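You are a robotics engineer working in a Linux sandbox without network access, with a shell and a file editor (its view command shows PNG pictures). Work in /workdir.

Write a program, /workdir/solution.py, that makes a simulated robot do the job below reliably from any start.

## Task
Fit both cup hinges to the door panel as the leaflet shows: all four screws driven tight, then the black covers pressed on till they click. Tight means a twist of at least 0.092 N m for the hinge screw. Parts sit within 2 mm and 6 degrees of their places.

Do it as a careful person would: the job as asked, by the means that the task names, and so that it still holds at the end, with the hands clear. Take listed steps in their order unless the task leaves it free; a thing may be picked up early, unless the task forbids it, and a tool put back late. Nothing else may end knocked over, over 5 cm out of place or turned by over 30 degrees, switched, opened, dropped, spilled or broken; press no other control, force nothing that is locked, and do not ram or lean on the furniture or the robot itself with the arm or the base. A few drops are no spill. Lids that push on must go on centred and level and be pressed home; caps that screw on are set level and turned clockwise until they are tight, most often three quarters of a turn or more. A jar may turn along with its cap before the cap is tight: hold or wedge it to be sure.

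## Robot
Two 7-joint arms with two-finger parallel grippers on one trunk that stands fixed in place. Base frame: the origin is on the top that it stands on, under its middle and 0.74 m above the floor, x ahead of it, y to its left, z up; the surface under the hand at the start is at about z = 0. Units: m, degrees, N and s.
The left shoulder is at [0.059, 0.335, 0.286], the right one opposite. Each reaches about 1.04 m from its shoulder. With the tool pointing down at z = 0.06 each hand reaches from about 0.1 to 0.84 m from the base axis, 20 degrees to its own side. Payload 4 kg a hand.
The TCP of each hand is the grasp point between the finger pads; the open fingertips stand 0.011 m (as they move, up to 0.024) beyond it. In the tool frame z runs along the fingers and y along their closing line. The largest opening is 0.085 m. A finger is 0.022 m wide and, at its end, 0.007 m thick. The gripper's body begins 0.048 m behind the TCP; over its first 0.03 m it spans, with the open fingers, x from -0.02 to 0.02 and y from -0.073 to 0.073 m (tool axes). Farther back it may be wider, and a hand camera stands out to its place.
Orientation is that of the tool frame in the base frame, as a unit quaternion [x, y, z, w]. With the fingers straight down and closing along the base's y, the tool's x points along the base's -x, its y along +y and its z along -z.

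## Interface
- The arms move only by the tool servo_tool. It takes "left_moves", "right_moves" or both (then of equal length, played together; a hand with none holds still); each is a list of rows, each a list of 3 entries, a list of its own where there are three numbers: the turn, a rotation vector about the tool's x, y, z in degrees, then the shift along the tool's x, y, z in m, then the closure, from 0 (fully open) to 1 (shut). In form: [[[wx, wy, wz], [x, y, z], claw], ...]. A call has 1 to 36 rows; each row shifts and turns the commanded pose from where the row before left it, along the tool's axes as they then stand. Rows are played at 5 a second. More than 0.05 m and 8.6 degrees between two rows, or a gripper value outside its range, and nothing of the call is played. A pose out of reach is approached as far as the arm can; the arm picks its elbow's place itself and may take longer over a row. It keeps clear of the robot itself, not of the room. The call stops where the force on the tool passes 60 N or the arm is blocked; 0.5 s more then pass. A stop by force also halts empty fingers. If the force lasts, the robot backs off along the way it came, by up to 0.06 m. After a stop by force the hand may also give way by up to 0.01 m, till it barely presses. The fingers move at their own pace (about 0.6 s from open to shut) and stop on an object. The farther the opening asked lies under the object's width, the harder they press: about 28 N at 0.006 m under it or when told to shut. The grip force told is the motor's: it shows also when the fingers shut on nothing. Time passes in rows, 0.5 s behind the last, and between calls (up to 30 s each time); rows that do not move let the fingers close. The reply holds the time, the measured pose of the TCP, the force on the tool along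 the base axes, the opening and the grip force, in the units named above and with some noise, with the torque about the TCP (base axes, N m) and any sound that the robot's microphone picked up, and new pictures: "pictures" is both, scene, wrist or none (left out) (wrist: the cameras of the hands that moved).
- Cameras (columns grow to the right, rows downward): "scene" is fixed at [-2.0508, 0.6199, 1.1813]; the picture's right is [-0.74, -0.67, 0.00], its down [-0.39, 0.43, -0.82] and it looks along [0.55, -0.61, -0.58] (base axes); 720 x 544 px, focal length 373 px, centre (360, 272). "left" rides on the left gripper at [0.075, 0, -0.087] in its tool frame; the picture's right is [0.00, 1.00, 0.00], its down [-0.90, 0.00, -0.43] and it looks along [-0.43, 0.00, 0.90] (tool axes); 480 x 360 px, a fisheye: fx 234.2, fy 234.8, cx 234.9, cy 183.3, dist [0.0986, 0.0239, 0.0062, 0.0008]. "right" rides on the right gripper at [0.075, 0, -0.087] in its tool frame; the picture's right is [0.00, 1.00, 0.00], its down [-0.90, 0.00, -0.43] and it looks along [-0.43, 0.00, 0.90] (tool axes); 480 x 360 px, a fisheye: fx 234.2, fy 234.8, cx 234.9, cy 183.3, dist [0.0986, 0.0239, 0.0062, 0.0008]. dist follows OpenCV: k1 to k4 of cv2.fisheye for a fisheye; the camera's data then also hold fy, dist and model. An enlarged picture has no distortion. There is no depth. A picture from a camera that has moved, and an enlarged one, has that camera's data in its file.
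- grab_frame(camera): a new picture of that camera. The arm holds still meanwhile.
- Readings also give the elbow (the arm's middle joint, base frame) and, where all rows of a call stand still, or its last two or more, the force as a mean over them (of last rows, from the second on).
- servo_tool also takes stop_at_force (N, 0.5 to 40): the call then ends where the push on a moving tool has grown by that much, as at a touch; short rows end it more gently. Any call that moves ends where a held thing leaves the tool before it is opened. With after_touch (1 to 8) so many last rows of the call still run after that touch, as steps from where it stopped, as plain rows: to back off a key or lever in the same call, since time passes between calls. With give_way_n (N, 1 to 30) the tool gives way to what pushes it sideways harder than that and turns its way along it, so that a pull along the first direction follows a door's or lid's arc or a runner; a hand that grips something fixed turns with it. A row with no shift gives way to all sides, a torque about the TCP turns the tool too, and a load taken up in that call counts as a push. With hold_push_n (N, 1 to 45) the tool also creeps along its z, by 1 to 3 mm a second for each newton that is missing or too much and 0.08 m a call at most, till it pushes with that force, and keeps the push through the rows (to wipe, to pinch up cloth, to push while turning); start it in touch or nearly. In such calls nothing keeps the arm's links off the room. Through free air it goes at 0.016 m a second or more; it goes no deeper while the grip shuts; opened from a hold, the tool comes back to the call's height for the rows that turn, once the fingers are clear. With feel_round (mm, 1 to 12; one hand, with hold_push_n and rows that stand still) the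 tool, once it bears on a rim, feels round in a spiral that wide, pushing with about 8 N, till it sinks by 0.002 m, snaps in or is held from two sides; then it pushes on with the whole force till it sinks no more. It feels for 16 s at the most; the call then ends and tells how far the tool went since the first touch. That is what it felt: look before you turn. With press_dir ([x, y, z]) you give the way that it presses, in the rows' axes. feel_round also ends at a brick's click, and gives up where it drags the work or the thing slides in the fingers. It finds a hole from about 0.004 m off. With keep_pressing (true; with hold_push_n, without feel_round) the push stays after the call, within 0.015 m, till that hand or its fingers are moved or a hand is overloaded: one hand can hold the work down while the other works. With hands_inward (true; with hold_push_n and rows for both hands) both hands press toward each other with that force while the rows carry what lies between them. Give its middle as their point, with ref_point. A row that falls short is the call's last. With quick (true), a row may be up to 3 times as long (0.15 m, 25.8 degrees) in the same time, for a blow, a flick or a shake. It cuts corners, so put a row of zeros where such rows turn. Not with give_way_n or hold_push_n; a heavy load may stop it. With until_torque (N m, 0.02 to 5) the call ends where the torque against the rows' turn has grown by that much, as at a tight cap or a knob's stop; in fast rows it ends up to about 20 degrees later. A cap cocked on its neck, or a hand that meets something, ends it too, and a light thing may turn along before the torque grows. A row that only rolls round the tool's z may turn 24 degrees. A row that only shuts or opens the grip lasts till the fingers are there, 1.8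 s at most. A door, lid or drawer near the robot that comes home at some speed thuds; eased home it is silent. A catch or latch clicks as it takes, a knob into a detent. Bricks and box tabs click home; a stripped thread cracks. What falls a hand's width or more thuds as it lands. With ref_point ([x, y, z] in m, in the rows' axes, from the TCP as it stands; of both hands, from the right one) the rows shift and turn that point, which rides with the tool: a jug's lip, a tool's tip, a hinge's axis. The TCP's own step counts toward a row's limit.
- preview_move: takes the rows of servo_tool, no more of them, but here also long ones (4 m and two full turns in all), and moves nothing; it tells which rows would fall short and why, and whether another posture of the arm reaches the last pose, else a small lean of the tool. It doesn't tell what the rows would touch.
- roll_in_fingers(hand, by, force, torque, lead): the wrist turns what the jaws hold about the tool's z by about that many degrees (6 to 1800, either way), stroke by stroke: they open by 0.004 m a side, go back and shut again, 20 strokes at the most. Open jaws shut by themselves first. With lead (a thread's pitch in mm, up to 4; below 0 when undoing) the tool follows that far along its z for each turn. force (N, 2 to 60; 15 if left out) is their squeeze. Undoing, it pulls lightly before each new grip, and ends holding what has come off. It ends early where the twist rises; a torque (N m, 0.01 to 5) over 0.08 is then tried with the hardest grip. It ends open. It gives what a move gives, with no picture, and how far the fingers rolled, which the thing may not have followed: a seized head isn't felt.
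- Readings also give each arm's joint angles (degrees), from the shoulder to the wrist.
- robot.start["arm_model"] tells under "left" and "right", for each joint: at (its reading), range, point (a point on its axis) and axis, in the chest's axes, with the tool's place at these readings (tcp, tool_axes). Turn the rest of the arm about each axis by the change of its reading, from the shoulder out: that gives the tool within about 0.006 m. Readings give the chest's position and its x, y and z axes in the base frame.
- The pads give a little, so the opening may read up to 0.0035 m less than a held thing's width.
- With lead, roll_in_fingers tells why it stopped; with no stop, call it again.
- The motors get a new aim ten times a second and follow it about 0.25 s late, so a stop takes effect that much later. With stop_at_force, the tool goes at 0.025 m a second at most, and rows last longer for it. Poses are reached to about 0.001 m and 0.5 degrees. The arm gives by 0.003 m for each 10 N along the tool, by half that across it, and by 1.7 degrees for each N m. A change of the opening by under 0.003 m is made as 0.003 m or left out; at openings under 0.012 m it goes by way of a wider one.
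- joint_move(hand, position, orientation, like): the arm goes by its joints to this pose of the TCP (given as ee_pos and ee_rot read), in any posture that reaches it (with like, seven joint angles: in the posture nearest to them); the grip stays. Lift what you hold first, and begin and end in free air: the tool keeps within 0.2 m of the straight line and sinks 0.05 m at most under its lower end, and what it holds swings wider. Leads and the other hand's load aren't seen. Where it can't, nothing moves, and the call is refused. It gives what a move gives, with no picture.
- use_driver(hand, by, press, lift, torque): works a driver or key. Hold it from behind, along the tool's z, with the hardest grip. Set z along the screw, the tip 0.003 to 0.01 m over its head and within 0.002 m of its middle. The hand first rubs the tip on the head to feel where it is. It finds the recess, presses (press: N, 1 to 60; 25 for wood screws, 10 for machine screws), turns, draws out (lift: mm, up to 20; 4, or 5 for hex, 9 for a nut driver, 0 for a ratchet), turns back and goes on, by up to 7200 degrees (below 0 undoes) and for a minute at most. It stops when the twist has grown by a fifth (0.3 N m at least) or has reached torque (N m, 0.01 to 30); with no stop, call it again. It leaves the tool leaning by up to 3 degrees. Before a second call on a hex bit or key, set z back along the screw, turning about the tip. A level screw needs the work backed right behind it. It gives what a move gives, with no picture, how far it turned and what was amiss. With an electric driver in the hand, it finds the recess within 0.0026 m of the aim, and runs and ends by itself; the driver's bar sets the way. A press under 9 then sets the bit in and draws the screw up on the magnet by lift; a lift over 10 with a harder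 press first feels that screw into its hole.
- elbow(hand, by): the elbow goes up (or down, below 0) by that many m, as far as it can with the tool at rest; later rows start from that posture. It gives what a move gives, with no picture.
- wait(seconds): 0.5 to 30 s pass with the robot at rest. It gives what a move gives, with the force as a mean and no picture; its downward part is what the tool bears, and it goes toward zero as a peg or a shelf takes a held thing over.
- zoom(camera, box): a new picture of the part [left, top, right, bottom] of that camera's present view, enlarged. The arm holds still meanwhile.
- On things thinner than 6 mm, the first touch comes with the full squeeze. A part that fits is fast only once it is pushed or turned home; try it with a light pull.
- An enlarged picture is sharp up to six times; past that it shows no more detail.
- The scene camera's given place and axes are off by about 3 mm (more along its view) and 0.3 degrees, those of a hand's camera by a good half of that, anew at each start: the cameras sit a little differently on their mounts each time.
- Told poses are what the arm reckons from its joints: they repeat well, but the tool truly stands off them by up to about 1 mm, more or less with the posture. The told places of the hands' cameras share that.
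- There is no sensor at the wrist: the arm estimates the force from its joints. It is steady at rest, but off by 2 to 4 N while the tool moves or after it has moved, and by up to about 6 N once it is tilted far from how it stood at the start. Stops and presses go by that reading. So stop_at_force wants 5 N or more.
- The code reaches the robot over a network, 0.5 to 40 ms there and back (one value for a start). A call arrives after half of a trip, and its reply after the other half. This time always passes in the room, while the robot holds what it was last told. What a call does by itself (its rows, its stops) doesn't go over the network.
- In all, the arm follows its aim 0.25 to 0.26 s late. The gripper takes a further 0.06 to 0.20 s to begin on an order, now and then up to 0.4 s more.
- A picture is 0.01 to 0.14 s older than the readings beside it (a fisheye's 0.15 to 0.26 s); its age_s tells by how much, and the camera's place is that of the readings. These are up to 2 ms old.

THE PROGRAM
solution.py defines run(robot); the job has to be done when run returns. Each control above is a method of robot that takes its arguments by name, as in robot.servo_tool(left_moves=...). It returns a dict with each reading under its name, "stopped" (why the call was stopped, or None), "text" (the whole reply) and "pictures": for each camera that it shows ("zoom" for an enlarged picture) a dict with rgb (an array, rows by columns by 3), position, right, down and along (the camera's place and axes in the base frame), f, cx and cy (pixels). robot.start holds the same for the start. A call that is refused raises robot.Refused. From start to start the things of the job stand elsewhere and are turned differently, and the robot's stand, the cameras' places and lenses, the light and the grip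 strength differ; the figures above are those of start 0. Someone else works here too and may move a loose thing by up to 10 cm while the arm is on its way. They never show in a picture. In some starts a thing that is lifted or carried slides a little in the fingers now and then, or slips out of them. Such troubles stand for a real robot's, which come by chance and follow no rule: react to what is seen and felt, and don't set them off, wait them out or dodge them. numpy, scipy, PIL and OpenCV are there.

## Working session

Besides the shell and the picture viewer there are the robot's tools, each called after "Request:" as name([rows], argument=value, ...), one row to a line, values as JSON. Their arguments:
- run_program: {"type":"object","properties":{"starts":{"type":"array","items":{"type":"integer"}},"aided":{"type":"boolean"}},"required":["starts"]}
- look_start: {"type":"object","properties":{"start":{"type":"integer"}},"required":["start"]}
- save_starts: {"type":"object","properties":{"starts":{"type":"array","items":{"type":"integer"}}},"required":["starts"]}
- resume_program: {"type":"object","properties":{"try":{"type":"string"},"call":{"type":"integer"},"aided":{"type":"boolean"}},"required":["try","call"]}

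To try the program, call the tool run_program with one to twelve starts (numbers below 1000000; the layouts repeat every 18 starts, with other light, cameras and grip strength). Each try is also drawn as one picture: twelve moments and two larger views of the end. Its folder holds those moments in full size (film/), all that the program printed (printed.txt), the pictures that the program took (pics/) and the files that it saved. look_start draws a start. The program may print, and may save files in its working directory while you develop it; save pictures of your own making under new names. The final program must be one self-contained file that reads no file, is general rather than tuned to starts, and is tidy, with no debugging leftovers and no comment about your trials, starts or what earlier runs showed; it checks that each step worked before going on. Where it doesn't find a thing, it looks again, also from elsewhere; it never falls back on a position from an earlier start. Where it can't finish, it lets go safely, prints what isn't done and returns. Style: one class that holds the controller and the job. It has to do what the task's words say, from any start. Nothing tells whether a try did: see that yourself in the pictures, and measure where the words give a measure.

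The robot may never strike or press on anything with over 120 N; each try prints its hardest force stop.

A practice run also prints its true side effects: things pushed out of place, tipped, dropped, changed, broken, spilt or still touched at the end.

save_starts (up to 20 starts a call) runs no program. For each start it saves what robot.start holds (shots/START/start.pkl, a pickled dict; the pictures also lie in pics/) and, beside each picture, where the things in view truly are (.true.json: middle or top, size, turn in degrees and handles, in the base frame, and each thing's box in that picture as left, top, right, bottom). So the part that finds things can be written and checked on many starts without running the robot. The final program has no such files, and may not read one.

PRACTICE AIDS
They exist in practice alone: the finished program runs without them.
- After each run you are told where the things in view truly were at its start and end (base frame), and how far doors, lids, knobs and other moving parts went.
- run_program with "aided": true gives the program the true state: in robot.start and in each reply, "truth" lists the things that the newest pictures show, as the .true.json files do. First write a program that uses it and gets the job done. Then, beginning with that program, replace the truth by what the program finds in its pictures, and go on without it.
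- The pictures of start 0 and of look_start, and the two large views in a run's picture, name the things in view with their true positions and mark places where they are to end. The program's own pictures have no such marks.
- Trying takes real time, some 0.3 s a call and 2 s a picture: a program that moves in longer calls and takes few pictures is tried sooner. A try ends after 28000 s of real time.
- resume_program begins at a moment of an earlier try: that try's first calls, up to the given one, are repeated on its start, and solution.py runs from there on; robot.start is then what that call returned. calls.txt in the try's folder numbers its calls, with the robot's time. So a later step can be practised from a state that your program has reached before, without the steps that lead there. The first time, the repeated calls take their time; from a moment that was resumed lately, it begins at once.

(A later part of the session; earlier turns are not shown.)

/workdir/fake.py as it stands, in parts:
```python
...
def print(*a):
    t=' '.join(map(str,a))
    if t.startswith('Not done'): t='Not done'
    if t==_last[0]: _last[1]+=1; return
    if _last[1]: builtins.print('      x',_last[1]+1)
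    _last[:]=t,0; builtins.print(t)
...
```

Request:
run_program(starts=[196,197,198,199,200,201,202,203,204,205,206,207], aided=true)

```text
start 196: the program ran to its end; ended at 1296 s after 779 calls; force stops 0; side effects: none; picture: runs/055_start196/film.png
truly, at the start (base frame, m): laminated door panel middle [0.363, 0.071, 0.009], turned -88.0 degrees; cup hinge middle [0.166, -0.131, 0.038], turned -156.0 degrees; cup hinge middle [0.445, -0.14, 0.038], turned -95.0 degrees; hinge screw middle [0.143, 0.235, 0.003], turned 94.0 degrees; hinge screw middle [0.138, 0.133, 0.004], turned 68.0 degrees; hinge screw middle [0.293, -0.133, 0.004], turned 47.0 degrees; hinge screw middle [0.323, -0.244, 0.004], turned -87.0 degrees; hinge cover middle [0.354, -0.174, 0.005], turned -88.0 degrees; hinge cover middle [0.07, 0.1, 0.005], turned -93.0 degrees; electric cross screwdriver middle [0.43, 0.282, 0.159], turned 0.0 degrees; way bar (green end pushed in: it drives in; red: o middle [0.43, 0.277, 0.108], slid to 0.005 (shut -0.005, open 0.005); electric cross screwdriver shaft middle [0.43, 0.283, 0.055], turned to -0.0 degrees (shut 0.0, open 360.0); tool block middle [0.43, 0.283, 0.035], turned 0.0 degrees; door hinges leaflet middle [0.629, 0.065, 0.133], turned -90.0 degrees; plywood drawer bottom middle [0.472, -0.37, 0.084], turned -90.0 degrees; cross screwdriver middle [0.35, 0.363, 0.015], turned 0.0 degrees
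truly, at the end (base frame, m): laminated door panel middle [0.361, 0.071, 0.009], turned -88.0 degrees; cup hinge middle [0.436, 0.159, 0.044], turned -89.0 degrees; cup hinge middle [0.441, -0.011, 0.044], turned -89.0 degrees; hinge screw middle [0.426, 0.181, 0.015], turned 10.0 degrees; hinge screw middle [0.427, 0.136, 0.015], turned 140.0 degrees; hinge cover middle [0.431, -0.012, 0.023], turned -88.0 degrees; hinge cover middle [0.427, 0.158, 0.023], turned -89.0 degrees; oak drawer front middle [0.239, -0.615, 0.031], turned -90.0 degrees; left drawer side middle [0.381, -0.78, 0.031], turned -92.0 degrees; short divider middle [0.295, -0.37, 0.032], turned -90.0 degrees; short divider middle [0.331, -0.37, 0.032], turned -90.0 degrees; short divider middle [0.367, -0.37, 0.032], turned -90.0 degrees; plywood drawer bottom middle [0.472, -0.37, 0.084], turned -90.0 degrees; electric cross screwdriver middle [0.431, 0.281, 0.159], turned 0.0 degrees; long divider middle [0.403, -0.37, 0.032], turned -90.0 degrees; cross screwdriver middle [0.35, 0.363, 0.015], turned 0.0 degrees
truly, parts that move: way bar (green end pushed in: it drives in; red: o slides from -5 (shut) to 5 (open) mm: 5 at the start, 5 to 5 on the way, 5 at the end; electric cross screwdriver shaft turns from 0 (shut) to 360 (open) degrees: -0 at the start, -7498.6 to -0 on the way, -7498.6 at the end
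Trying to set the right screw of the left hinge: the screw did not go in.
Trying to set the left screw of the left hinge: the screw slipped out of the fingers.
Trying to set the left screw of the left hinge: the screw slipped out of the fingers.
sim 1295.7 real 2186 calls [779, 141]

start 197: the program ran to its end; ended at 1034 s after 608 calls; force stops 0; side effects: none; picture: runs/055_start197/film.png
truly, at the start (base frame, m): laminated door panel middle [0.355, 0.065, 0.009], turned -90.0 degrees; cup hinge middle [0.344, -0.209, 0.038], turned -94.0 degrees; cup hinge middle [0.409, -0.146, 0.038], turned 61.0 degrees; hinge screw middle [0.142, 0.149, 0.003], turned -104.0 degrees; hinge screw middle [0.218, -0.084, 0.003], turned -170.0 degrees; hinge screw middle [0.232, 0.191, 0.003], turned -26.0 degrees; hinge screw middle [0.171, -0.096, 0.003], turned 145.0 degrees; hinge cover middle [0.289, -0.15, 0.005], turned -1.0 degrees; hinge cover middle [0.096, -0.109, 0.005], turned -109.0 degrees; door hinges leaflet middle [0.606, 0.122, 0.133], turned -91.0 degrees; plywood drawer bottom middle [0.472, -0.37, 0.084], turned -90.0 degrees; electric cross screwdriver middle [0.43, 0.282, 0.159], turned 0.0 degrees; long divider middle [0.439, -0.37, 0.032], turned -90.0 degrees; long divider middle [0.403, -0.37, 0.032], turned -90.0 degrees; way bar (green end pushed in: it drives in; red: o middle [0.43, 0.277, 0.108], slid to 0.005 (shut -0.005, open 0.005); short divider middle [0.367, -0.37, 0.032], turned -90.0 degrees
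truly, at the end (base frame, m): laminated door panel middle [0.355, 0.065, 0.009], turned -90.0 degrees; cup hinge middle [0.433, 0.149, 0.044], turned -91.0 degrees; cup hinge middle [0.432, -0.021, 0.044], turned -89.0 degrees; hinge screw middle [0.422, -0.043, 0.015], turned 130.0 degrees; hinge screw middle [0.423, 0.127, 0.015], turned 159.0 degrees; hinge screw middle [0.423, 0.002, 0.015], turned 130.0 degrees; hinge screw middle [0.423, 0.172, 0.015], turned 161.0 degrees; hinge cover middle [0.423, -0.021, 0.023], turned -89.0 degrees; hinge cover middle [0.424, 0.149, 0.023], turned -91.0 degrees; oak drawer front middle [0.239, -0.615, 0.031], turned -90.0 degrees; left drawer side middle [0.381, -0.78, 0.031], turned -92.0 degrees; short divider middle [0.295, -0.37, 0.032], turned -90.0 degrees; short divider middle [0.331, -0.37, 0.032], turned -90.0 degrees; short divider middle [0.367, -0.37, 0.032], turned -90.0 degrees; electric cross screwdriver middle [0.431, 0.283, 0.159], turned 0.0 degrees; plywood drawer bottom middle [0.472, -0.37, 0.084], turned -90.0 degrees
truly, parts that move: way bar (green end pushed in: it drives in; red: o slides from -5 (shut) to 5 (open) mm: 5 at the start, 5 to 5 on the way, 5 at the end; electric cross screwdriver shaft turns from 0 (shut) to 360 (open) degrees: -0 at the start, -7854.5 to -0 on the way, -7854.5 at the end
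sim 1033.5 real 1954 calls [608, 126]

start 198: the program ran to its end; ended at 1343 s after 811 calls; force stops 0; side effects: none; picture: runs/055_start198/film.png
truly, at the start (base frame, m): laminated door panel middle [0.305, 0.115, 0.009], turned -90.0 degrees; cup hinge middle [0.303, -0.138, 0.038], turned 154.0 degrees; cup hinge middle [0.408, -0.088, 0.038], turned -86.0 degrees; hinge screw middle [0.079, 0.067, 0.004], turned -77.0 degrees; hinge screw middle [0.193, -0.196, 0.004], turned 51.0 degrees; hinge screw middle [0.107, -0.022, 0.003], turned 76.0 degrees; hinge screw middle [0.091, 0.038, 0.003], turned 84.0 degrees; hinge cover middle [0.098, -0.131, 0.005], turned 176.0 degrees; hinge cover middle [0.49, -0.203, 0.005], turned 146.0 degrees; plywood drawer bottom middle [0.422, -0.32, 0.084], turned -90.0 degrees; door hinges leaflet middle [0.557, 0.133, 0.133], turned -92.0 degrees; long divider middle [0.389, -0.32, 0.032], turned -90.0 degrees; electric cross screwdriver middle [0.38, 0.332, 0.159], turned 0.0 degrees; long divider middle [0.353, -0.32, 0.032], turned -90.0 degrees; way bar (green end pushed in: it drives in; red: o middle [0.38, 0.327, 0.108], slid to 0.005 (shut -0.005, open 0.005); short divider middle [0.317, -0.32, 0.032], turned -90.0 degrees
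truly, at the end (base frame, m): laminated door panel middle [0.305, 0.114, 0.009], turned -91.0 degrees; cup hinge middle [0.384, 0.198, 0.044], turned -91.0 degrees; cup hinge middle [0.382, 0.028, 0.044], turned -91.0 degrees; hinge screw middle [0.375, 0.221, 0.015], turned -176.0 degrees; hinge screw middle [0.374, 0.176, 0.015], turned 162.0 degrees; hinge cover middle [0.375, 0.198, 0.023], turned 89.0 degrees; hinge cover middle [0.372, 0.028, 0.023], turned -91.0 degrees; oak drawer front middle [0.189, -0.565, 0.031], turned -90.0 degrees; left drawer side middle [0.331, -0.73, 0.031], turned -92.0 degrees; electric cross screwdriver middle [0.38, 0.332, 0.159], turned 12.0 degrees; cross screwdriver middle [0.3, 0.413, 0.015], turned 0.0 degrees; dovetailed drawer leaflet middle [0.589, -0.64, 0.133], turned -90.0 degrees; plywood drawer bottom middle [0.422, -0.32, 0.084], turned -90.0 degrees; short divider middle [0.281, -0.32, 0.032], turned -90.0 degrees; short divider middle [0.245, -0.32, 0.032], turned -90.0 degrees; short divider middle [0.317, -0.32, 0.032], turned -90.0 degrees
truly, parts that move: way bar (green end pushed in: it drives in; red: o slides from -5 (shut) to 5 (open) mm: 5 at the start, 5 to 5 on the way, 5 at the end; electric cross screwdriver shaft turns from 0 (shut) to 360 (open) degrees: -0 at the start, -7554.7 to -0 on the way, -7554.7 at the end
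Trying to set the left screw of the left hinge: the screw did not go in.
Trying to set the left screw of the left hinge: the screw did not go in.
Trying to set the left screw of the left hinge: the screw did not go in.
Trying to set the left screw of the left hinge: the screw did not go in.
Trying to put the driver back: the driver did not go in.
sim 1343.2 real 2279 calls [811, 149]

start 199: the program ran to its end; ended at 1537 s after 865 calls; force stops 0; side effects: none; picture: runs/055_start199/film.png
truly, at the start (base frame, m): laminated door panel middle [0.401, 0.049, 0.009], turned -91.0 degrees; cup hinge middle [0.108, 0.019, 0.038], turned -170.0 degrees; cup hinge middle [0.194, -0.11, 0.038], turned -120.0 degrees; hinge screw middle [0.171, 0.201, 0.004], turned -62.0 degrees; hinge screw middle [0.289, -0.131, 0.003], turned 123.0 degrees; hinge screw middle [0.268, 0.178, 0.003], turned -166.0 degrees; hinge screw middle [0.248, -0.134, 0.003], turned -145.0 degrees; hinge cover middle [0.375, -0.2, 0.005], turned 109.0 degrees; hinge cover middle [0.425, -0.199, 0.005], turned 88.0 degrees; door hinges leaflet middle [0.616, 0.046, 0.133], turned -90.0 degrees; electric cross screwdriver middle [0.43, 0.282, 0.159], turned 0.0 degrees; plywood drawer bottom middle [0.472, -0.37, 0.084], turned -90.0 degrees; way bar (green end pushed in: it drives in; red: o middle [0.43, 0.277, 0.108], slid to 0.005 (shut -0.005, open 0.005); short divider middle [0.367, -0.37, 0.032], turned -90.0 degrees; long divider middle [0.403, -0.37, 0.032], turned -90.0 degrees; short divider middle [0.331, -0.37, 0.032], turned -90.0 degrees
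truly, at the end (base frame, m): laminated door panel middle [0.401, 0.047, 0.009], turned -91.0 degrees; cup hinge middle [0.48, 0.131, 0.044], turned -91.0 degrees; cup hinge middle [0.477, -0.039, 0.044], turned -90.0 degrees; hinge screw middle [0.47, 0.109, 0.015], turned 129.0 degrees; hinge screw middle [0.47, 0.154, 0.015], turned 132.0 degrees; hinge cover middle [0.47, 0.131, 0.023], turned 89.0 degrees; hinge cover middle [0.468, -0.039, 0.023], turned 90.0 degrees; oak drawer front middle [0.239, -0.615, 0.031], turned -90.0 degrees; left drawer side middle [0.381, -0.78, 0.031], turned -92.0 degrees; short divider middle [0.295, -0.37, 0.032], turned -90.0 degrees; short divider middle [0.331, -0.37, 0.032], turned -90.0 degrees; short divider middle [0.367, -0.37, 0.032], turned -90.0 degrees; plywood drawer bottom middle [0.472, -0.37, 0.084], turned -90.0 degrees; electric cross screwdriver middle [0.431, 0.285, 0.159], turned 0.0 degrees; long divider middle [0.403, -0.37, 0.032], turned -90.0 degrees; cross screwdriver middle [0.35, 0.363, 0.015], turned 0.0 degrees
truly, parts that move: way bar (green end pushed in: it drives in; red: o slides from -5 (shut) to 5 (open) mm: 5 at the start, 5 to 5 on the way, 5 at the end; electric cross screwdriver shaft turns from 0 (shut) to 360 (open) degrees: -0 at the start, -7851.5 to -0 on the way, -7851.5 at the end
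Trying to set the left screw of the right hinge: the screw slipped out of the fingers.
Trying to set the left screw of the right hinge: the screw did not go in.
Trying to set the right screw of the left hinge: the screw slipped out of the fingers.
Trying to set the left screw of the left hinge: the screw slipped out of the fingers.
Trying to press the cover on the left hinge: the cover slipped out of the fingers.
sim 1537.2 real 2446 calls [865, 161]

start 200: the program ran to its end; ended at 1047 s after 606 calls; force stops 0; side effects: none; picture: runs/055_start200/film.png
truly, at the start (base frame, m): laminated door panel middle [0.349, 0.068, 0.009], turned -89.0 degrees; cup hinge middle [0.419, -0.21, 0.038], turned -72.0 degrees; cup hinge middle [0.49, -0.057, 0.038], turned -88.0 degrees; hinge screw middle [0.122, -0.051, 0.003], turned 157.0 degrees; hinge screw middle [0.1, -0.017, 0.003], turned -173.0 degrees; hinge screw middle [0.143, -0.182, 0.003], turned -69.0 degrees; hinge screw middle [0.168, -0.076, 0.003], turned 155.0 degrees; hinge cover middle [0.273, -0.167, 0.005], turned 10.0 degrees; hinge cover middle [0.124, 0.087, 0.005], turned -120.0 degrees; electric cross screwdriver middle [0.43, 0.282, 0.159], turned 0.0 degrees; way bar (green end pushed in: it drives in; red: o middle [0.43, 0.277, 0.108], slid to 0.005 (shut -0.005, open 0.005); electric cross screwdriver shaft middle [0.43, 0.283, 0.055], turned to -0.0 degrees (shut 0.0, open 360.0); tool block middle [0.43, 0.283, 0.035], turned 0.0 degrees; plywood drawer bottom middle [0.472, -0.37, 0.084], turned -90.0 degrees; long divider middle [0.403, -0.37, 0.032], turned -90.0 degrees; long divider middle [0.439, -0.37, 0.032], turned -90.0 degrees
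truly, at the end (base frame, m): laminated door panel middle [0.349, 0.067, 0.009], turned -90.0 degrees; cup hinge middle [0.427, -0.018, 0.044], turned -91.0 degrees; cup hinge middle [0.426, 0.152, 0.044], turned -90.0 degrees; hinge screw middle [0.417, 0.005, 0.015], turned 166.0 degrees; hinge screw middle [0.416, 0.175, 0.015], turned 132.0 degrees; hinge screw middle [0.416, 0.13, 0.015], turned 128.0 degrees; hinge cover middle [0.418, -0.018, 0.023], turned -91.0 degrees; hinge cover middle [0.416, 0.152, 0.023], turned -90.0 degrees; oak drawer front middle [0.239, -0.615, 0.031], turned -90.0 degrees; left drawer side middle [0.381, -0.78, 0.031], turned -92.0 degrees; short divider middle [0.295, -0.37, 0.032], turned -90.0 degrees; short divider middle [0.331, -0.37, 0.032], turned -90.0 degrees; short divider middle [0.367, -0.37, 0.032], turned -90.0 degrees; plywood drawer bottom middle [0.472, -0.37, 0.084], turned -90.0 degrees; electric cross screwdriver middle [0.429, 0.28, 0.159], turned -1.0 degrees; long divider middle [0.403, -0.37, 0.032], turned -90.0 degrees
truly, parts that move: way bar (green end pushed in: it drives in; red: o slides from -5 (shut) to 5 (open) mm: 5 at the start, 5 to 5 on the way, 5 at the end; electric cross screwdriver shaft turns from 0 (shut) to 360 (open) degrees: -0 at the start, -7715.5 to -0 on the way, -7715.5 at the end
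sim 1047.0 real 1912 calls [606, 120]

start 201: the program ran to its end; ended at 2675 s after 1511 calls; force stops 0; side effects: none; picture: runs/055_start201/film.png
truly, at the start (base frame, m): laminated door panel middle [0.391, 0.069, 0.009], turned -99.0 degrees; cup hinge middle [0.209, -0.101, 0.038], turned 69.0 degrees; cup hinge middle [0.531, -0.186, 0.038], turned -11.0 degrees; hinge screw middle [0.253, -0.166, 0.003], turned 67.0 degrees; hinge screw middle [0.14, 0.162, 0.003], turned 138.0 degrees; hinge screw middle [0.131, 0.045, 0.004], turned -82.0 degrees; hinge screw middle [0.295, 0.269, 0.004], turned 50.0 degrees; hinge cover middle [0.082, 0.077, 0.005], turned -77.0 degrees; hinge cover middle [0.201, -0.223, 0.005], turned -124.0 degrees; electric cross screwdriver middle [0.43, 0.282, 0.159], turned 0.0 degrees; way bar (green end pushed in: it drives in; red: o middle [0.43, 0.277, 0.108], slid to 0.005 (shut -0.005, open 0.005); plywood drawer bottom middle [0.472, -0.37, 0.084], turned -90.0 degrees; electric cross screwdriver shaft middle [0.43, 0.283, 0.055], turned to -0.0 degrees (shut 0.0, open 360.0); tool block middle [0.43, 0.283, 0.035], turned 0.0 degrees; long divider middle [0.439, -0.37, 0.032], turned -90.0 degrees; long divider middle [0.403, -0.37, 0.032], turned -90.0 degrees
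truly, at the end (base frame, m): laminated door panel middle [0.389, 0.068, 0.009], turned -99.0 degrees; cup hinge middle [0.479, 0.14, 0.044], turned -99.0 degrees; cup hinge middle [0.452, -0.028, 0.044], turned -99.0 degrees; hinge screw middle [0.473, 0.163, 0.015], turned -62.0 degrees; hinge screw middle [0.466, 0.119, 0.015], turned -179.0 degrees; hinge cover middle [0.443, -0.027, 0.023], turned 81.0 degrees; hinge cover middle [0.47, 0.141, 0.023], turned 81.0 degrees; oak drawer front middle [0.239, -0.615, 0.031], turned -90.0 degrees; left drawer side middle [0.381, -0.78, 0.031], turned -92.0 degrees; short divider middle [0.295, -0.37, 0.032], turned -90.0 degrees; short divider middle [0.331, -0.37, 0.032], turned -90.0 degrees; short divider middle [0.367, -0.37, 0.032], turned -90.0 degrees; plywood drawer bottom middle [0.472, -0.37, 0.084], turned -90.0 degrees; electric cross screwdriver middle [0.431, 0.283, 0.159], turned 0.0 degrees; long divider middle [0.403, -0.37, 0.032], turned -90.0 degrees; cross screwdriver middle [0.35, 0.363, 0.015], turned 0.0 degrees
truly, parts that move: way bar (green end pushed in: it drives in; red: o slides from -5 (shut) to 5 (open) mm: 5 at the start, 5 to 5 on the way, 5 at the end; electric cross screwdriver shaft turns from 0 (shut) to 360 (open) degrees: -0 at the start, -7776.6 to -0 on the way, -7776.6 at the end
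Trying to fit the left hinge: the hinge did not sit well in the fingers.
Trying to set the right screw of the left hinge: the screw slipped out of the fingers.
Trying to set the left screw of the left hinge: no loose screw was found.
Trying to set the left screw of the left hinge: no loose screw was found.
Trying to press the cover on the left hinge: the cover slipped out of the fingers.
sim 2675.4 real 3577 calls [1511, 598]

start 202: the program ran to its end; ended at 838 s after 522 calls; force stops 0; side effects: none; picture: runs/055_start202/film.png
truly, at the start (base frame, m): laminated door panel middle [0.341, 0.177, 0.009], turned -88.0 degrees; cup hinge middle [0.085, -0.13, 0.038], turned -148.0 degrees; cup hinge middle [0.203, -0.133, 0.038], turned 159.0 degrees; hinge screw middle [0.445, -0.011, 0.003], turned 73.0 degrees; hinge screw middle [0.168, 0.036, 0.003], turned 176.0 degrees; hinge screw middle [0.116, 0.084, 0.004], turned -178.0 degrees; hinge screw middle [0.209, -0.082, 0.003], turned -155.0 degrees; hinge cover middle [0.302, -0.064, 0.005], turned 174.0 degrees; hinge cover middle [0.342, -0.128, 0.005], turned 19.0 degrees; electric cross screwdriver middle [0.43, 0.382, 0.159], turned 0.0 degrees; way bar (green end pushed in: it drives in; red: o middle [0.43, 0.377, 0.108], slid to 0.005 (shut -0.005, open 0.005); door hinges leaflet middle [0.581, 0.107, 0.133], turned -88.0 degrees; plywood drawer bottom middle [0.472, -0.27, 0.084], turned -90.0 degrees; electric cross screwdriver shaft middle [0.43, 0.383, 0.055], turned to -0.0 degrees (shut 0.0, open 360.0); tool block middle [0.43, 0.383, 0.035], turned 0.0 degrees; long divider middle [0.439, -0.27, 0.032], turned -90.0 degrees
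truly, at the end (base frame, m): laminated door panel middle [0.341, 0.177, 0.009], turned -88.0 degrees; cup hinge middle [0.415, 0.264, 0.044], turned -89.0 degrees; cup hinge middle [0.421, 0.094, 0.044], turned -89.0 degrees; hinge screw middle [0.405, 0.286, 0.015], turned 160.0 degrees; hinge screw middle [0.407, 0.241, 0.015], turned 161.0 degrees; hinge cover middle [0.406, 0.264, 0.023], turned 91.0 degrees; hinge cover middle [0.411, 0.094, 0.023], turned -89.0 degrees; oak drawer front middle [0.239, -0.515, 0.031], turned -90.0 degrees; left drawer side middle [0.381, -0.68, 0.031], turned -92.0 degrees; electric cross screwdriver middle [0.431, 0.383, 0.159], turned -1.0 degrees; cross screwdriver middle [0.35, 0.463, 0.015], turned 0.0 degrees; tool block middle [0.429, 0.383, 0.035], turned 0.0 degrees
truly, parts that move: way bar (green end pushed in: it drives in; red: o slides from -5 (shut) to 5 (open) mm: 5 at the start, 5 to 5 on the way, 5 at the end; electric cross screwdriver shaft turns from 0 (shut) to 360 (open) degrees: -0 at the start, -7842.1 to -0 on the way, -7842.1 at the end
sim 838.0 real 1630 calls [522, 115]

start 203: the program ran to its end; ended at 1090 s after 664 calls; force stops 0; side effects: none; picture: runs/055_start203/film.png
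truly, at the start (base frame, m): laminated door panel middle [0.359, 0.565, 0.009], turned -90.0 degrees; cup hinge middle [0.357, 0.361, 0.038], turned 47.0 degrees; cup hinge middle [0.468, 0.302, 0.038], turned -101.0 degrees; hinge screw middle [0.145, 0.502, 0.003], turned 146.0 degrees; hinge screw middle [0.294, 0.363, 0.004], turned 149.0 degrees; hinge screw middle [0.482, 0.426, 0.003], turned 105.0 degrees; hinge screw middle [0.16, 0.461, 0.003], turned 79.0 degrees; hinge cover middle [0.253, 0.287, 0.005], turned -95.0 degrees; hinge cover middle [0.228, 0.362, 0.005], turned 0.0 degrees; electric cross screwdriver middle [0.43, 0.782, 0.159], turned 0.0 degrees; way bar (green end pushed in: it drives in; red: o middle [0.43, 0.777, 0.108], slid to 0.005 (shut -0.005, open 0.005); door hinges leaflet middle [0.618, 0.606, 0.133], turned -90.0 degrees; electric cross screwdriver shaft middle [0.43, 0.783, 0.055], turned to -0.0 degrees (shut 0.0, open 360.0); plywood drawer bottom middle [0.472, 0.13, 0.084], turned -90.0 degrees; tool block middle [0.43, 0.783, 0.035], turned 0.0 degrees; short divider middle [0.367, 0.13, 0.032], turned -90.0 degrees
truly, at the end (base frame, m): laminated door panel middle [0.356, 0.565, 0.009], turned -91.0 degrees; cup hinge middle [0.435, 0.648, 0.044], turned -91.0 degrees; cup hinge middle [0.433, 0.478, 0.044], turned -91.0 degrees; hinge screw middle [0.425, 0.626, 0.015], turned 98.0 degrees; hinge screw middle [0.426, 0.671, 0.015], turned 128.0 degrees; hinge cover middle [0.423, 0.478, 0.023], turned 89.0 degrees; hinge cover middle [0.426, 0.649, 0.023], turned 89.0 degrees; electric cross screwdriver middle [0.43, 0.782, 0.159], turned 1.0 degrees; screw block middle [0.195, 0.565, 0.008], turned -90.0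 degrees; electric cross screwdriver shaft middle [0.43, 0.782, 0.055], turned to -7527.9 degrees (shut 0.0, open 360.0); tool block middle [0.43, 0.783, 0.035], turned 0.0 degrees; cross screwdriver middle [0.35, 0.863, 0.015], turned 0.0 degrees; door hinges leaflet middle [0.618, 0.606, 0.133], turned -90.0 degrees
truly, parts that move: way bar (green end pushed in: it drives in; red: o slides from -5 (shut) to 5 (open) mm: 5 at the start, 5 to 5 on the way, 5 at the end; electric cross screwdriver shaft turns from 0 (shut) to 360 (open) degrees: -0 at the start, -7527.9 to -0 on the way, -7527.9 at the end
sim 1089.5 real 1960 calls [664, 131]

start 204: the program ran to its end; ended at 1168 s after 697 calls; force stops 0; side effects: none; picture: runs/055_start204/film.png
truly, at the start (base frame, m): laminated door panel middle [0.355, 0.065, 0.009], turned -86.0 degrees; cup hinge middle [0.53, -0.207, 0.038], turned 61.0 degrees; cup hinge middle [0.427, -0.214, 0.038], turned -16.0 degrees; hinge screw middle [0.121, -0.012, 0.003], turned -81.0 degrees; hinge screw middle [0.11, 0.125, 0.003], turned 150.0 degrees; hinge screw middle [0.257, -0.143, 0.004], turned -20.0 degrees; hinge screw middle [0.371, -0.123, 0.003], turned 90.0 degrees; hinge cover middle [0.131, -0.156, 0.005], turned 28.0 degrees; hinge cover middle [0.34, -0.204, 0.005], turned 50.0 degrees; electric cross screwdriver middle [0.43, 0.282, 0.159], turned 0.0 degrees; way bar (green end pushed in: it drives in; red: o middle [0.43, 0.277, 0.108], slid to 0.005 (shut -0.005, open 0.005); door hinges leaflet middle [0.626, 0.071, 0.133], turned -89.0 degrees; plywood drawer bottom middle [0.472, -0.37, 0.084], turned -90.0 degrees; electric cross screwdriver shaft middle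 [0.43, 0.283, 0.055], turned to -0.0 degrees (shut 0.0, open 360.0); tool block middle [0.43, 0.283, 0.035], turned 0.0 degrees; short divider middle [0.367, -0.37, 0.032], turned -90.0 degrees
truly, at the end (base frame, m): laminated door panel middle [0.354, 0.064, 0.009], turned -86.0 degrees; cup hinge middle [0.424, 0.155, 0.044], turned -86.0 degrees; cup hinge middle [0.437, -0.015, 0.044], turned -85.0 degrees; hinge screw middle [0.426, 0.007, 0.015], turned 134.0 degrees; hinge screw middle [0.417, 0.131, 0.015], turned 164.0 degrees; hinge screw middle [0.413, 0.176, 0.015], turned 164.0 degrees; hinge cover middle [0.415, 0.154, 0.023], turned -86.0 degrees; hinge cover middle [0.428, -0.016, 0.023], turned -84.0 degrees; oak drawer front middle [0.239, -0.615, 0.031], turned -90.0 degrees; left drawer side middle [0.381, -0.78, 0.031], turned -92.0 degrees; short divider middle [0.295, -0.37, 0.032], turned -90.0 degrees; short divider middle [0.331, -0.37, 0.032], turned -90.0 degrees; short divider middle [0.367, -0.37, 0.032], turned -90.0 degrees; plywood drawer bottom middle [0.472, -0.37, 0.084], turned -90.0 degrees; long divider middle [0.403, -0.37, 0.032], turned -90.0 degrees; electric cross screwdriver middle [0.432, 0.281, 0.159], turned 13.0 degrees
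truly, parts that move: way bar (green end pushed in: it drives in; red: o slides from -5 (shut) to 5 (open) mm: 5 at the start, 5 to 5 on the way, 5 at the end; electric cross screwdriver shaft turns from 0 (shut) to 360 (open) degrees: -0 at the start, -7544.9 to -0 on the way, -7544.9 at the end
Trying to fit the left hinge: the hinge did not go in.
Trying to fit the left hinge: the hinge did not go in.
Trying to fit the left hinge: the hinge did not go in.
sim 1167.5 real 2011 calls [697, 131]

start 205: the program ran to its end; ended at 1244 s after 714 calls; force stops 0; side effects: none; picture: runs/055_start205/film.png
truly, at the start (base frame, m): laminated door panel middle [0.24, 0.076, 0.009], turned -89.0 degrees; cup hinge middle [0.156, -0.174, 0.038], turned -87.0 degrees; cup hinge middle [0.309, -0.145, 0.038], turned -133.0 degrees; hinge screw middle [0.233, -0.106, 0.003], turned -91.0 degrees; hinge screw middle [0.228, -0.241, 0.003], turned -22.0 degrees; hinge cover middle [0.029, -0.098, 0.005], turned 32.0 degrees; hinge cover middle [0.378, -0.167, 0.005], turned 77.0 degrees; door hinges leaflet middle [0.529, 0.065, 0.133], turned -90.0 degrees; dovetailed drawer leaflet middle [0.539, -0.69, 0.133], turned -90.0 degrees; plywood drawer bottom middle [0.372, -0.37, 0.084], turned -90.0 degrees; long divider middle [0.339, -0.37, 0.032], turned -90.0 degrees; electric cross screwdriver middle [0.33, 0.282, 0.159], turned 0.0 degrees; long divider middle [0.303, -0.37, 0.032], turned -90.0 degrees; way bar (green end pushed in: it drives in; red: o middle [0.33, 0.277, 0.108], slid to 0.005 (shut -0.005, open 0.005); short divider middle [0.267, -0.37, 0.032], turned -90.0 degrees; divider rack middle [0.285, -0.37, 0.013],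 turned -90.0 degrees
truly, at the end (base frame, m): laminated door panel middle [0.24, 0.077, 0.009], turned -88.0 degrees; cup hinge middle [0.32, -0.006, 0.044], turned -88.0 degrees; cup hinge middle [0.316, 0.164, 0.044], turned -89.0 degrees; hinge screw middle [0.306, 0.186, 0.015], turned 163.0 degrees; hinge screw middle [0.307, 0.141, 0.015], turned -170.0 degrees; hinge cover middle [0.306, 0.164, 0.023], turned 91.0 degrees; hinge cover middle [0.311, -0.006, 0.023], turned 92.0 degrees; oak drawer front middle [0.139, -0.615, 0.031], turned -90.0 degrees; left drawer side middle [0.281, -0.78, 0.031], turned -92.0 degrees; dovetailed drawer leaflet middle [0.539, -0.69, 0.133], turned -90.0 degrees; plywood drawer bottom middle [0.372, -0.37, 0.084], turned -90.0 degrees; short divider middle [0.267, -0.37, 0.032], turned -90.0 degrees; short divider middle [0.231, -0.37, 0.032], turned -90.0 degrees; long divider middle [0.303, -0.37, 0.032], turned -90.0 degrees; short divider middle [0.195, -0.37, 0.032], turned -90.0 degrees; long divider middle [0.339, -0.37, 0.032], turned -90.0 degrees
truly, parts that move: way bar (green end pushed in: it drives in; red: o slides from -5 (shut) to 5 (open) mm: 5 at the start, 5 to 5 on the way, 5 at the end; electric cross screwdriver shaft turns from 0 (shut) to 360 (open) degrees: -0 at the start, -7547.2 to -0 on the way, -7547.2 at the end
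Trying to set the left screw of the right hinge: the fingers did not get hold of the screw.
Trying to put the driver back: the driver did not go in.
sim 1244.3 real 2079 calls [714, 130]

start 206: the program ran to its end; ended at 1132 s after 636 calls; force stops 0; side effects: none; picture: runs/055_start206/film.png
truly, at the start (base frame, m): laminated door panel middle [0.297, 0.123, 0.009], turned -91.0 degrees; cup hinge middle [0.198, -0.105, 0.038], turned -174.0 degrees; cup hinge middle [0.12, -0.127, 0.038], turned -3.0 degrees; hinge screw middle [0.279, -0.091, 0.003], turned -80.0 degrees; hinge screw middle [0.093, 0.104, 0.003], turned -114.0 degrees; hinge screw middle [0.182, -0.169, 0.003], turned 145.0 degrees; hinge screw middle [0.448, -0.043, 0.003], turned 23.0 degrees; hinge cover middle [0.099, -0.064, 0.005], turned -17.0 degrees; hinge cover middle [0.337, -0.091, 0.005], turned 98.0 degrees; electric cross screwdriver middle [0.38, 0.332, 0.159], turned 0.0 degrees; way bar (green end pushed in: it drives in; red: o middle [0.38, 0.327, 0.108], slid to 0.005 (shut -0.005, open 0.005); plywood drawer bottom middle [0.422, -0.32, 0.084], turned -90.0 degrees; door hinges leaflet middle [0.579, 0.115, 0.133], turned -90.0 degrees; electric cross screwdriver shaft middle [0.38, 0.333, 0.055], turned to -0.0 degrees (shut 0.0, open 360.0); long divider middle [0.389, -0.32, 0.032], turned -90.0 degrees; tool block middle [0.38, 0.333, 0.035], turned 0.0 degrees
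truly, at the end (base frame, m): laminated door panel middle [0.295, 0.122, 0.009], turned -91.0 degrees; cup hinge middle [0.371, 0.036, 0.044], turned -91.0 degrees; cup hinge middle [0.374, 0.206, 0.044], turned -90.0 degrees; hinge screw middle [0.364, 0.184, 0.015], turned 129.0 degrees; hinge screw middle [0.364, 0.229, 0.015], turned 128.0 degrees; hinge screw middle [0.362, 0.014, 0.015], turned 159.0 degrees; hinge cover middle [0.364, 0.206, 0.023], turned -90.0 degrees; hinge cover middle [0.362, 0.036, 0.023], turned 89.0 degrees; oak drawer front middle [0.189, -0.565, 0.031], turned -90.0 degrees; left drawer side middle [0.331, -0.73, 0.031], turned -92.0 degrees; electric cross screwdriver middle [0.381, 0.335, 0.159], turned 0.0 degrees; cross screwdriver middle [0.3, 0.413, 0.015], turned 0.0 degrees; way bar (green end pushed in: it drives in; red: o middle [0.381, 0.329, 0.109], slid to 0.005 (shut -0.005, open 0.005); dovetailed drawer leaflet middle [0.589, -0.64, 0.133], turned -90.0 degrees; plywood drawer bottom middle [0.422, -0.32, 0.084], turned -90.0 degrees; short divider middle [0.281, -0.32, 0.032], turned -90.0 degrees
truly, parts that move: way bar (green end pushed in: it drives in; red: o slides from -5 (shut) to 5 (open) mm: 5 at the start, 5 to 5 on the way, 5 at the end; electric cross screwdriver shaft turns from 0 (shut) to 360 (open) degrees: -0 at the start, -7559.2 to -0 on the way, -7559.2 at the end
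Trying to fit the right hinge: the hinge did not go in.
Trying to set the left screw of the right hinge: the panel is not where it was seen.
sim 1131.8 real 2021 calls [636, 125]

start 207: the program ran to its end; ended at 1014 s after 591 calls; force stops 0; side effects: none; picture: runs/055_start207/film.png
truly, at the start (base frame, m): laminated door panel middle [0.331, 0.083, 0.009], turned -90.0 degrees; cup hinge middle [0.272, -0.194, 0.038], turned -8.0 degrees; cup hinge middle [0.471, -0.146, 0.038], turned 69.0 degrees; hinge screw middle [0.178, -0.122, 0.003], turned 104.0 degrees; hinge screw middle [0.301, -0.11, 0.003], turned 122.0 degrees; hinge screw middle [0.137, 0.002, 0.003], turned -150.0 degrees; hinge screw middle [0.205, -0.209, 0.003], turned 106.0 degrees; hinge cover middle [0.386, -0.169, 0.005], turned 3.0 degrees; hinge cover middle [0.118, -0.06, 0.005], turned 8.0 degrees; plywood drawer bottom middle [0.472, -0.37, 0.084], turned -90.0 degrees; electric cross screwdriver middle [0.43, 0.282, 0.159], turned 0.0 degrees; long divider middle [0.439, -0.37, 0.032], turned -90.0 degrees; long divider middle [0.403, -0.37, 0.032], turned -90.0 degrees; door hinges leaflet middle [0.625, 0.103, 0.133], turned -89.0 degrees; way bar (green end pushed in: it drives in; red: o middle [0.43, 0.277, 0.108], slid to 0.005 (shut -0.005, open 0.005); short divider middle [0.367, -0.37, 0.032], turned -90.0 degrees
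truly, at the end (base frame, m): laminated door panel middle [0.33, 0.082, 0.009], turned -90.0 degrees; cup hinge middle [0.408, 0.166, 0.044], turned -90.0 degrees; cup hinge middle [0.408, -0.004, 0.044], turned -90.0 degrees; hinge screw middle [0.398, -0.026, 0.015], turned 153.0 degrees; hinge screw middle [0.398, 0.019, 0.015], turned 158.0 degrees; hinge screw middle [0.398, 0.144, 0.015], turned 159.0 degrees; hinge screw middle [0.399, 0.189, 0.015], turned 159.0 degrees; hinge cover middle [0.399, -0.004, 0.023], turned -90.0 degrees; hinge cover middle [0.399, 0.166, 0.023], turned -90.0 degrees; oak drawer front middle [0.239, -0.615, 0.031], turned -90.0 degrees; left drawer side middle [0.381, -0.78, 0.031], turned -92.0 degrees; short divider middle [0.295, -0.37, 0.032], turned -90.0 degrees; short divider middle [0.331, -0.37, 0.032], turned -90.0 degrees; short divider middle [0.367, -0.37, 0.032], turned -90.0 degrees; plywood drawer bottom middle [0.472, -0.37, 0.084], turned -90.0 degrees; electric cross screwdriver middle [0.431, 0.284, 0.159], turned 0.0 degrees
truly, parts that move: way bar (green end pushed in: it drives in; red: o slides from -5 (shut) to 5 (open) mm: 5 at the start, 5 to 5 on the way, 5 at the end; electric cross screwdriver shaft turns from 0 (shut) to 360 (open) degrees: -0 at the start, -7875.9 to -0 on the way, -7875.9 at the end
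sim 1013.9 real 1862 calls [591, 119]
```

```bash
cd /workdir && cp old/solution_053.py solution.py && cmp old/solution_053.py solution.py && echo same; wc solution.py; python -c "import ast;ast.parse(open('solution.py').read());print('ok')"; grep -n "open(\|truth\|imwrite\|\.save(" solution.py | head
```

```text
same
  1913  12614 103163 solution.py
ok
```

```bash
cd /workdir; ls runs | tail -30
```

```text
050_start183
051_start161
052_start161
053_start184
053_start185
053_start186
053_start187
053_start188
053_start189
053_start190
053_start191
053_start192
053_start193
053_start194
053_start195
054_start190
054_start192
054_start195
055_start196
055_start197
055_start198
055_start199
055_start200
055_start201
055_start202
055_start203
055_start204
055_start205
055_start206
055_start207
```

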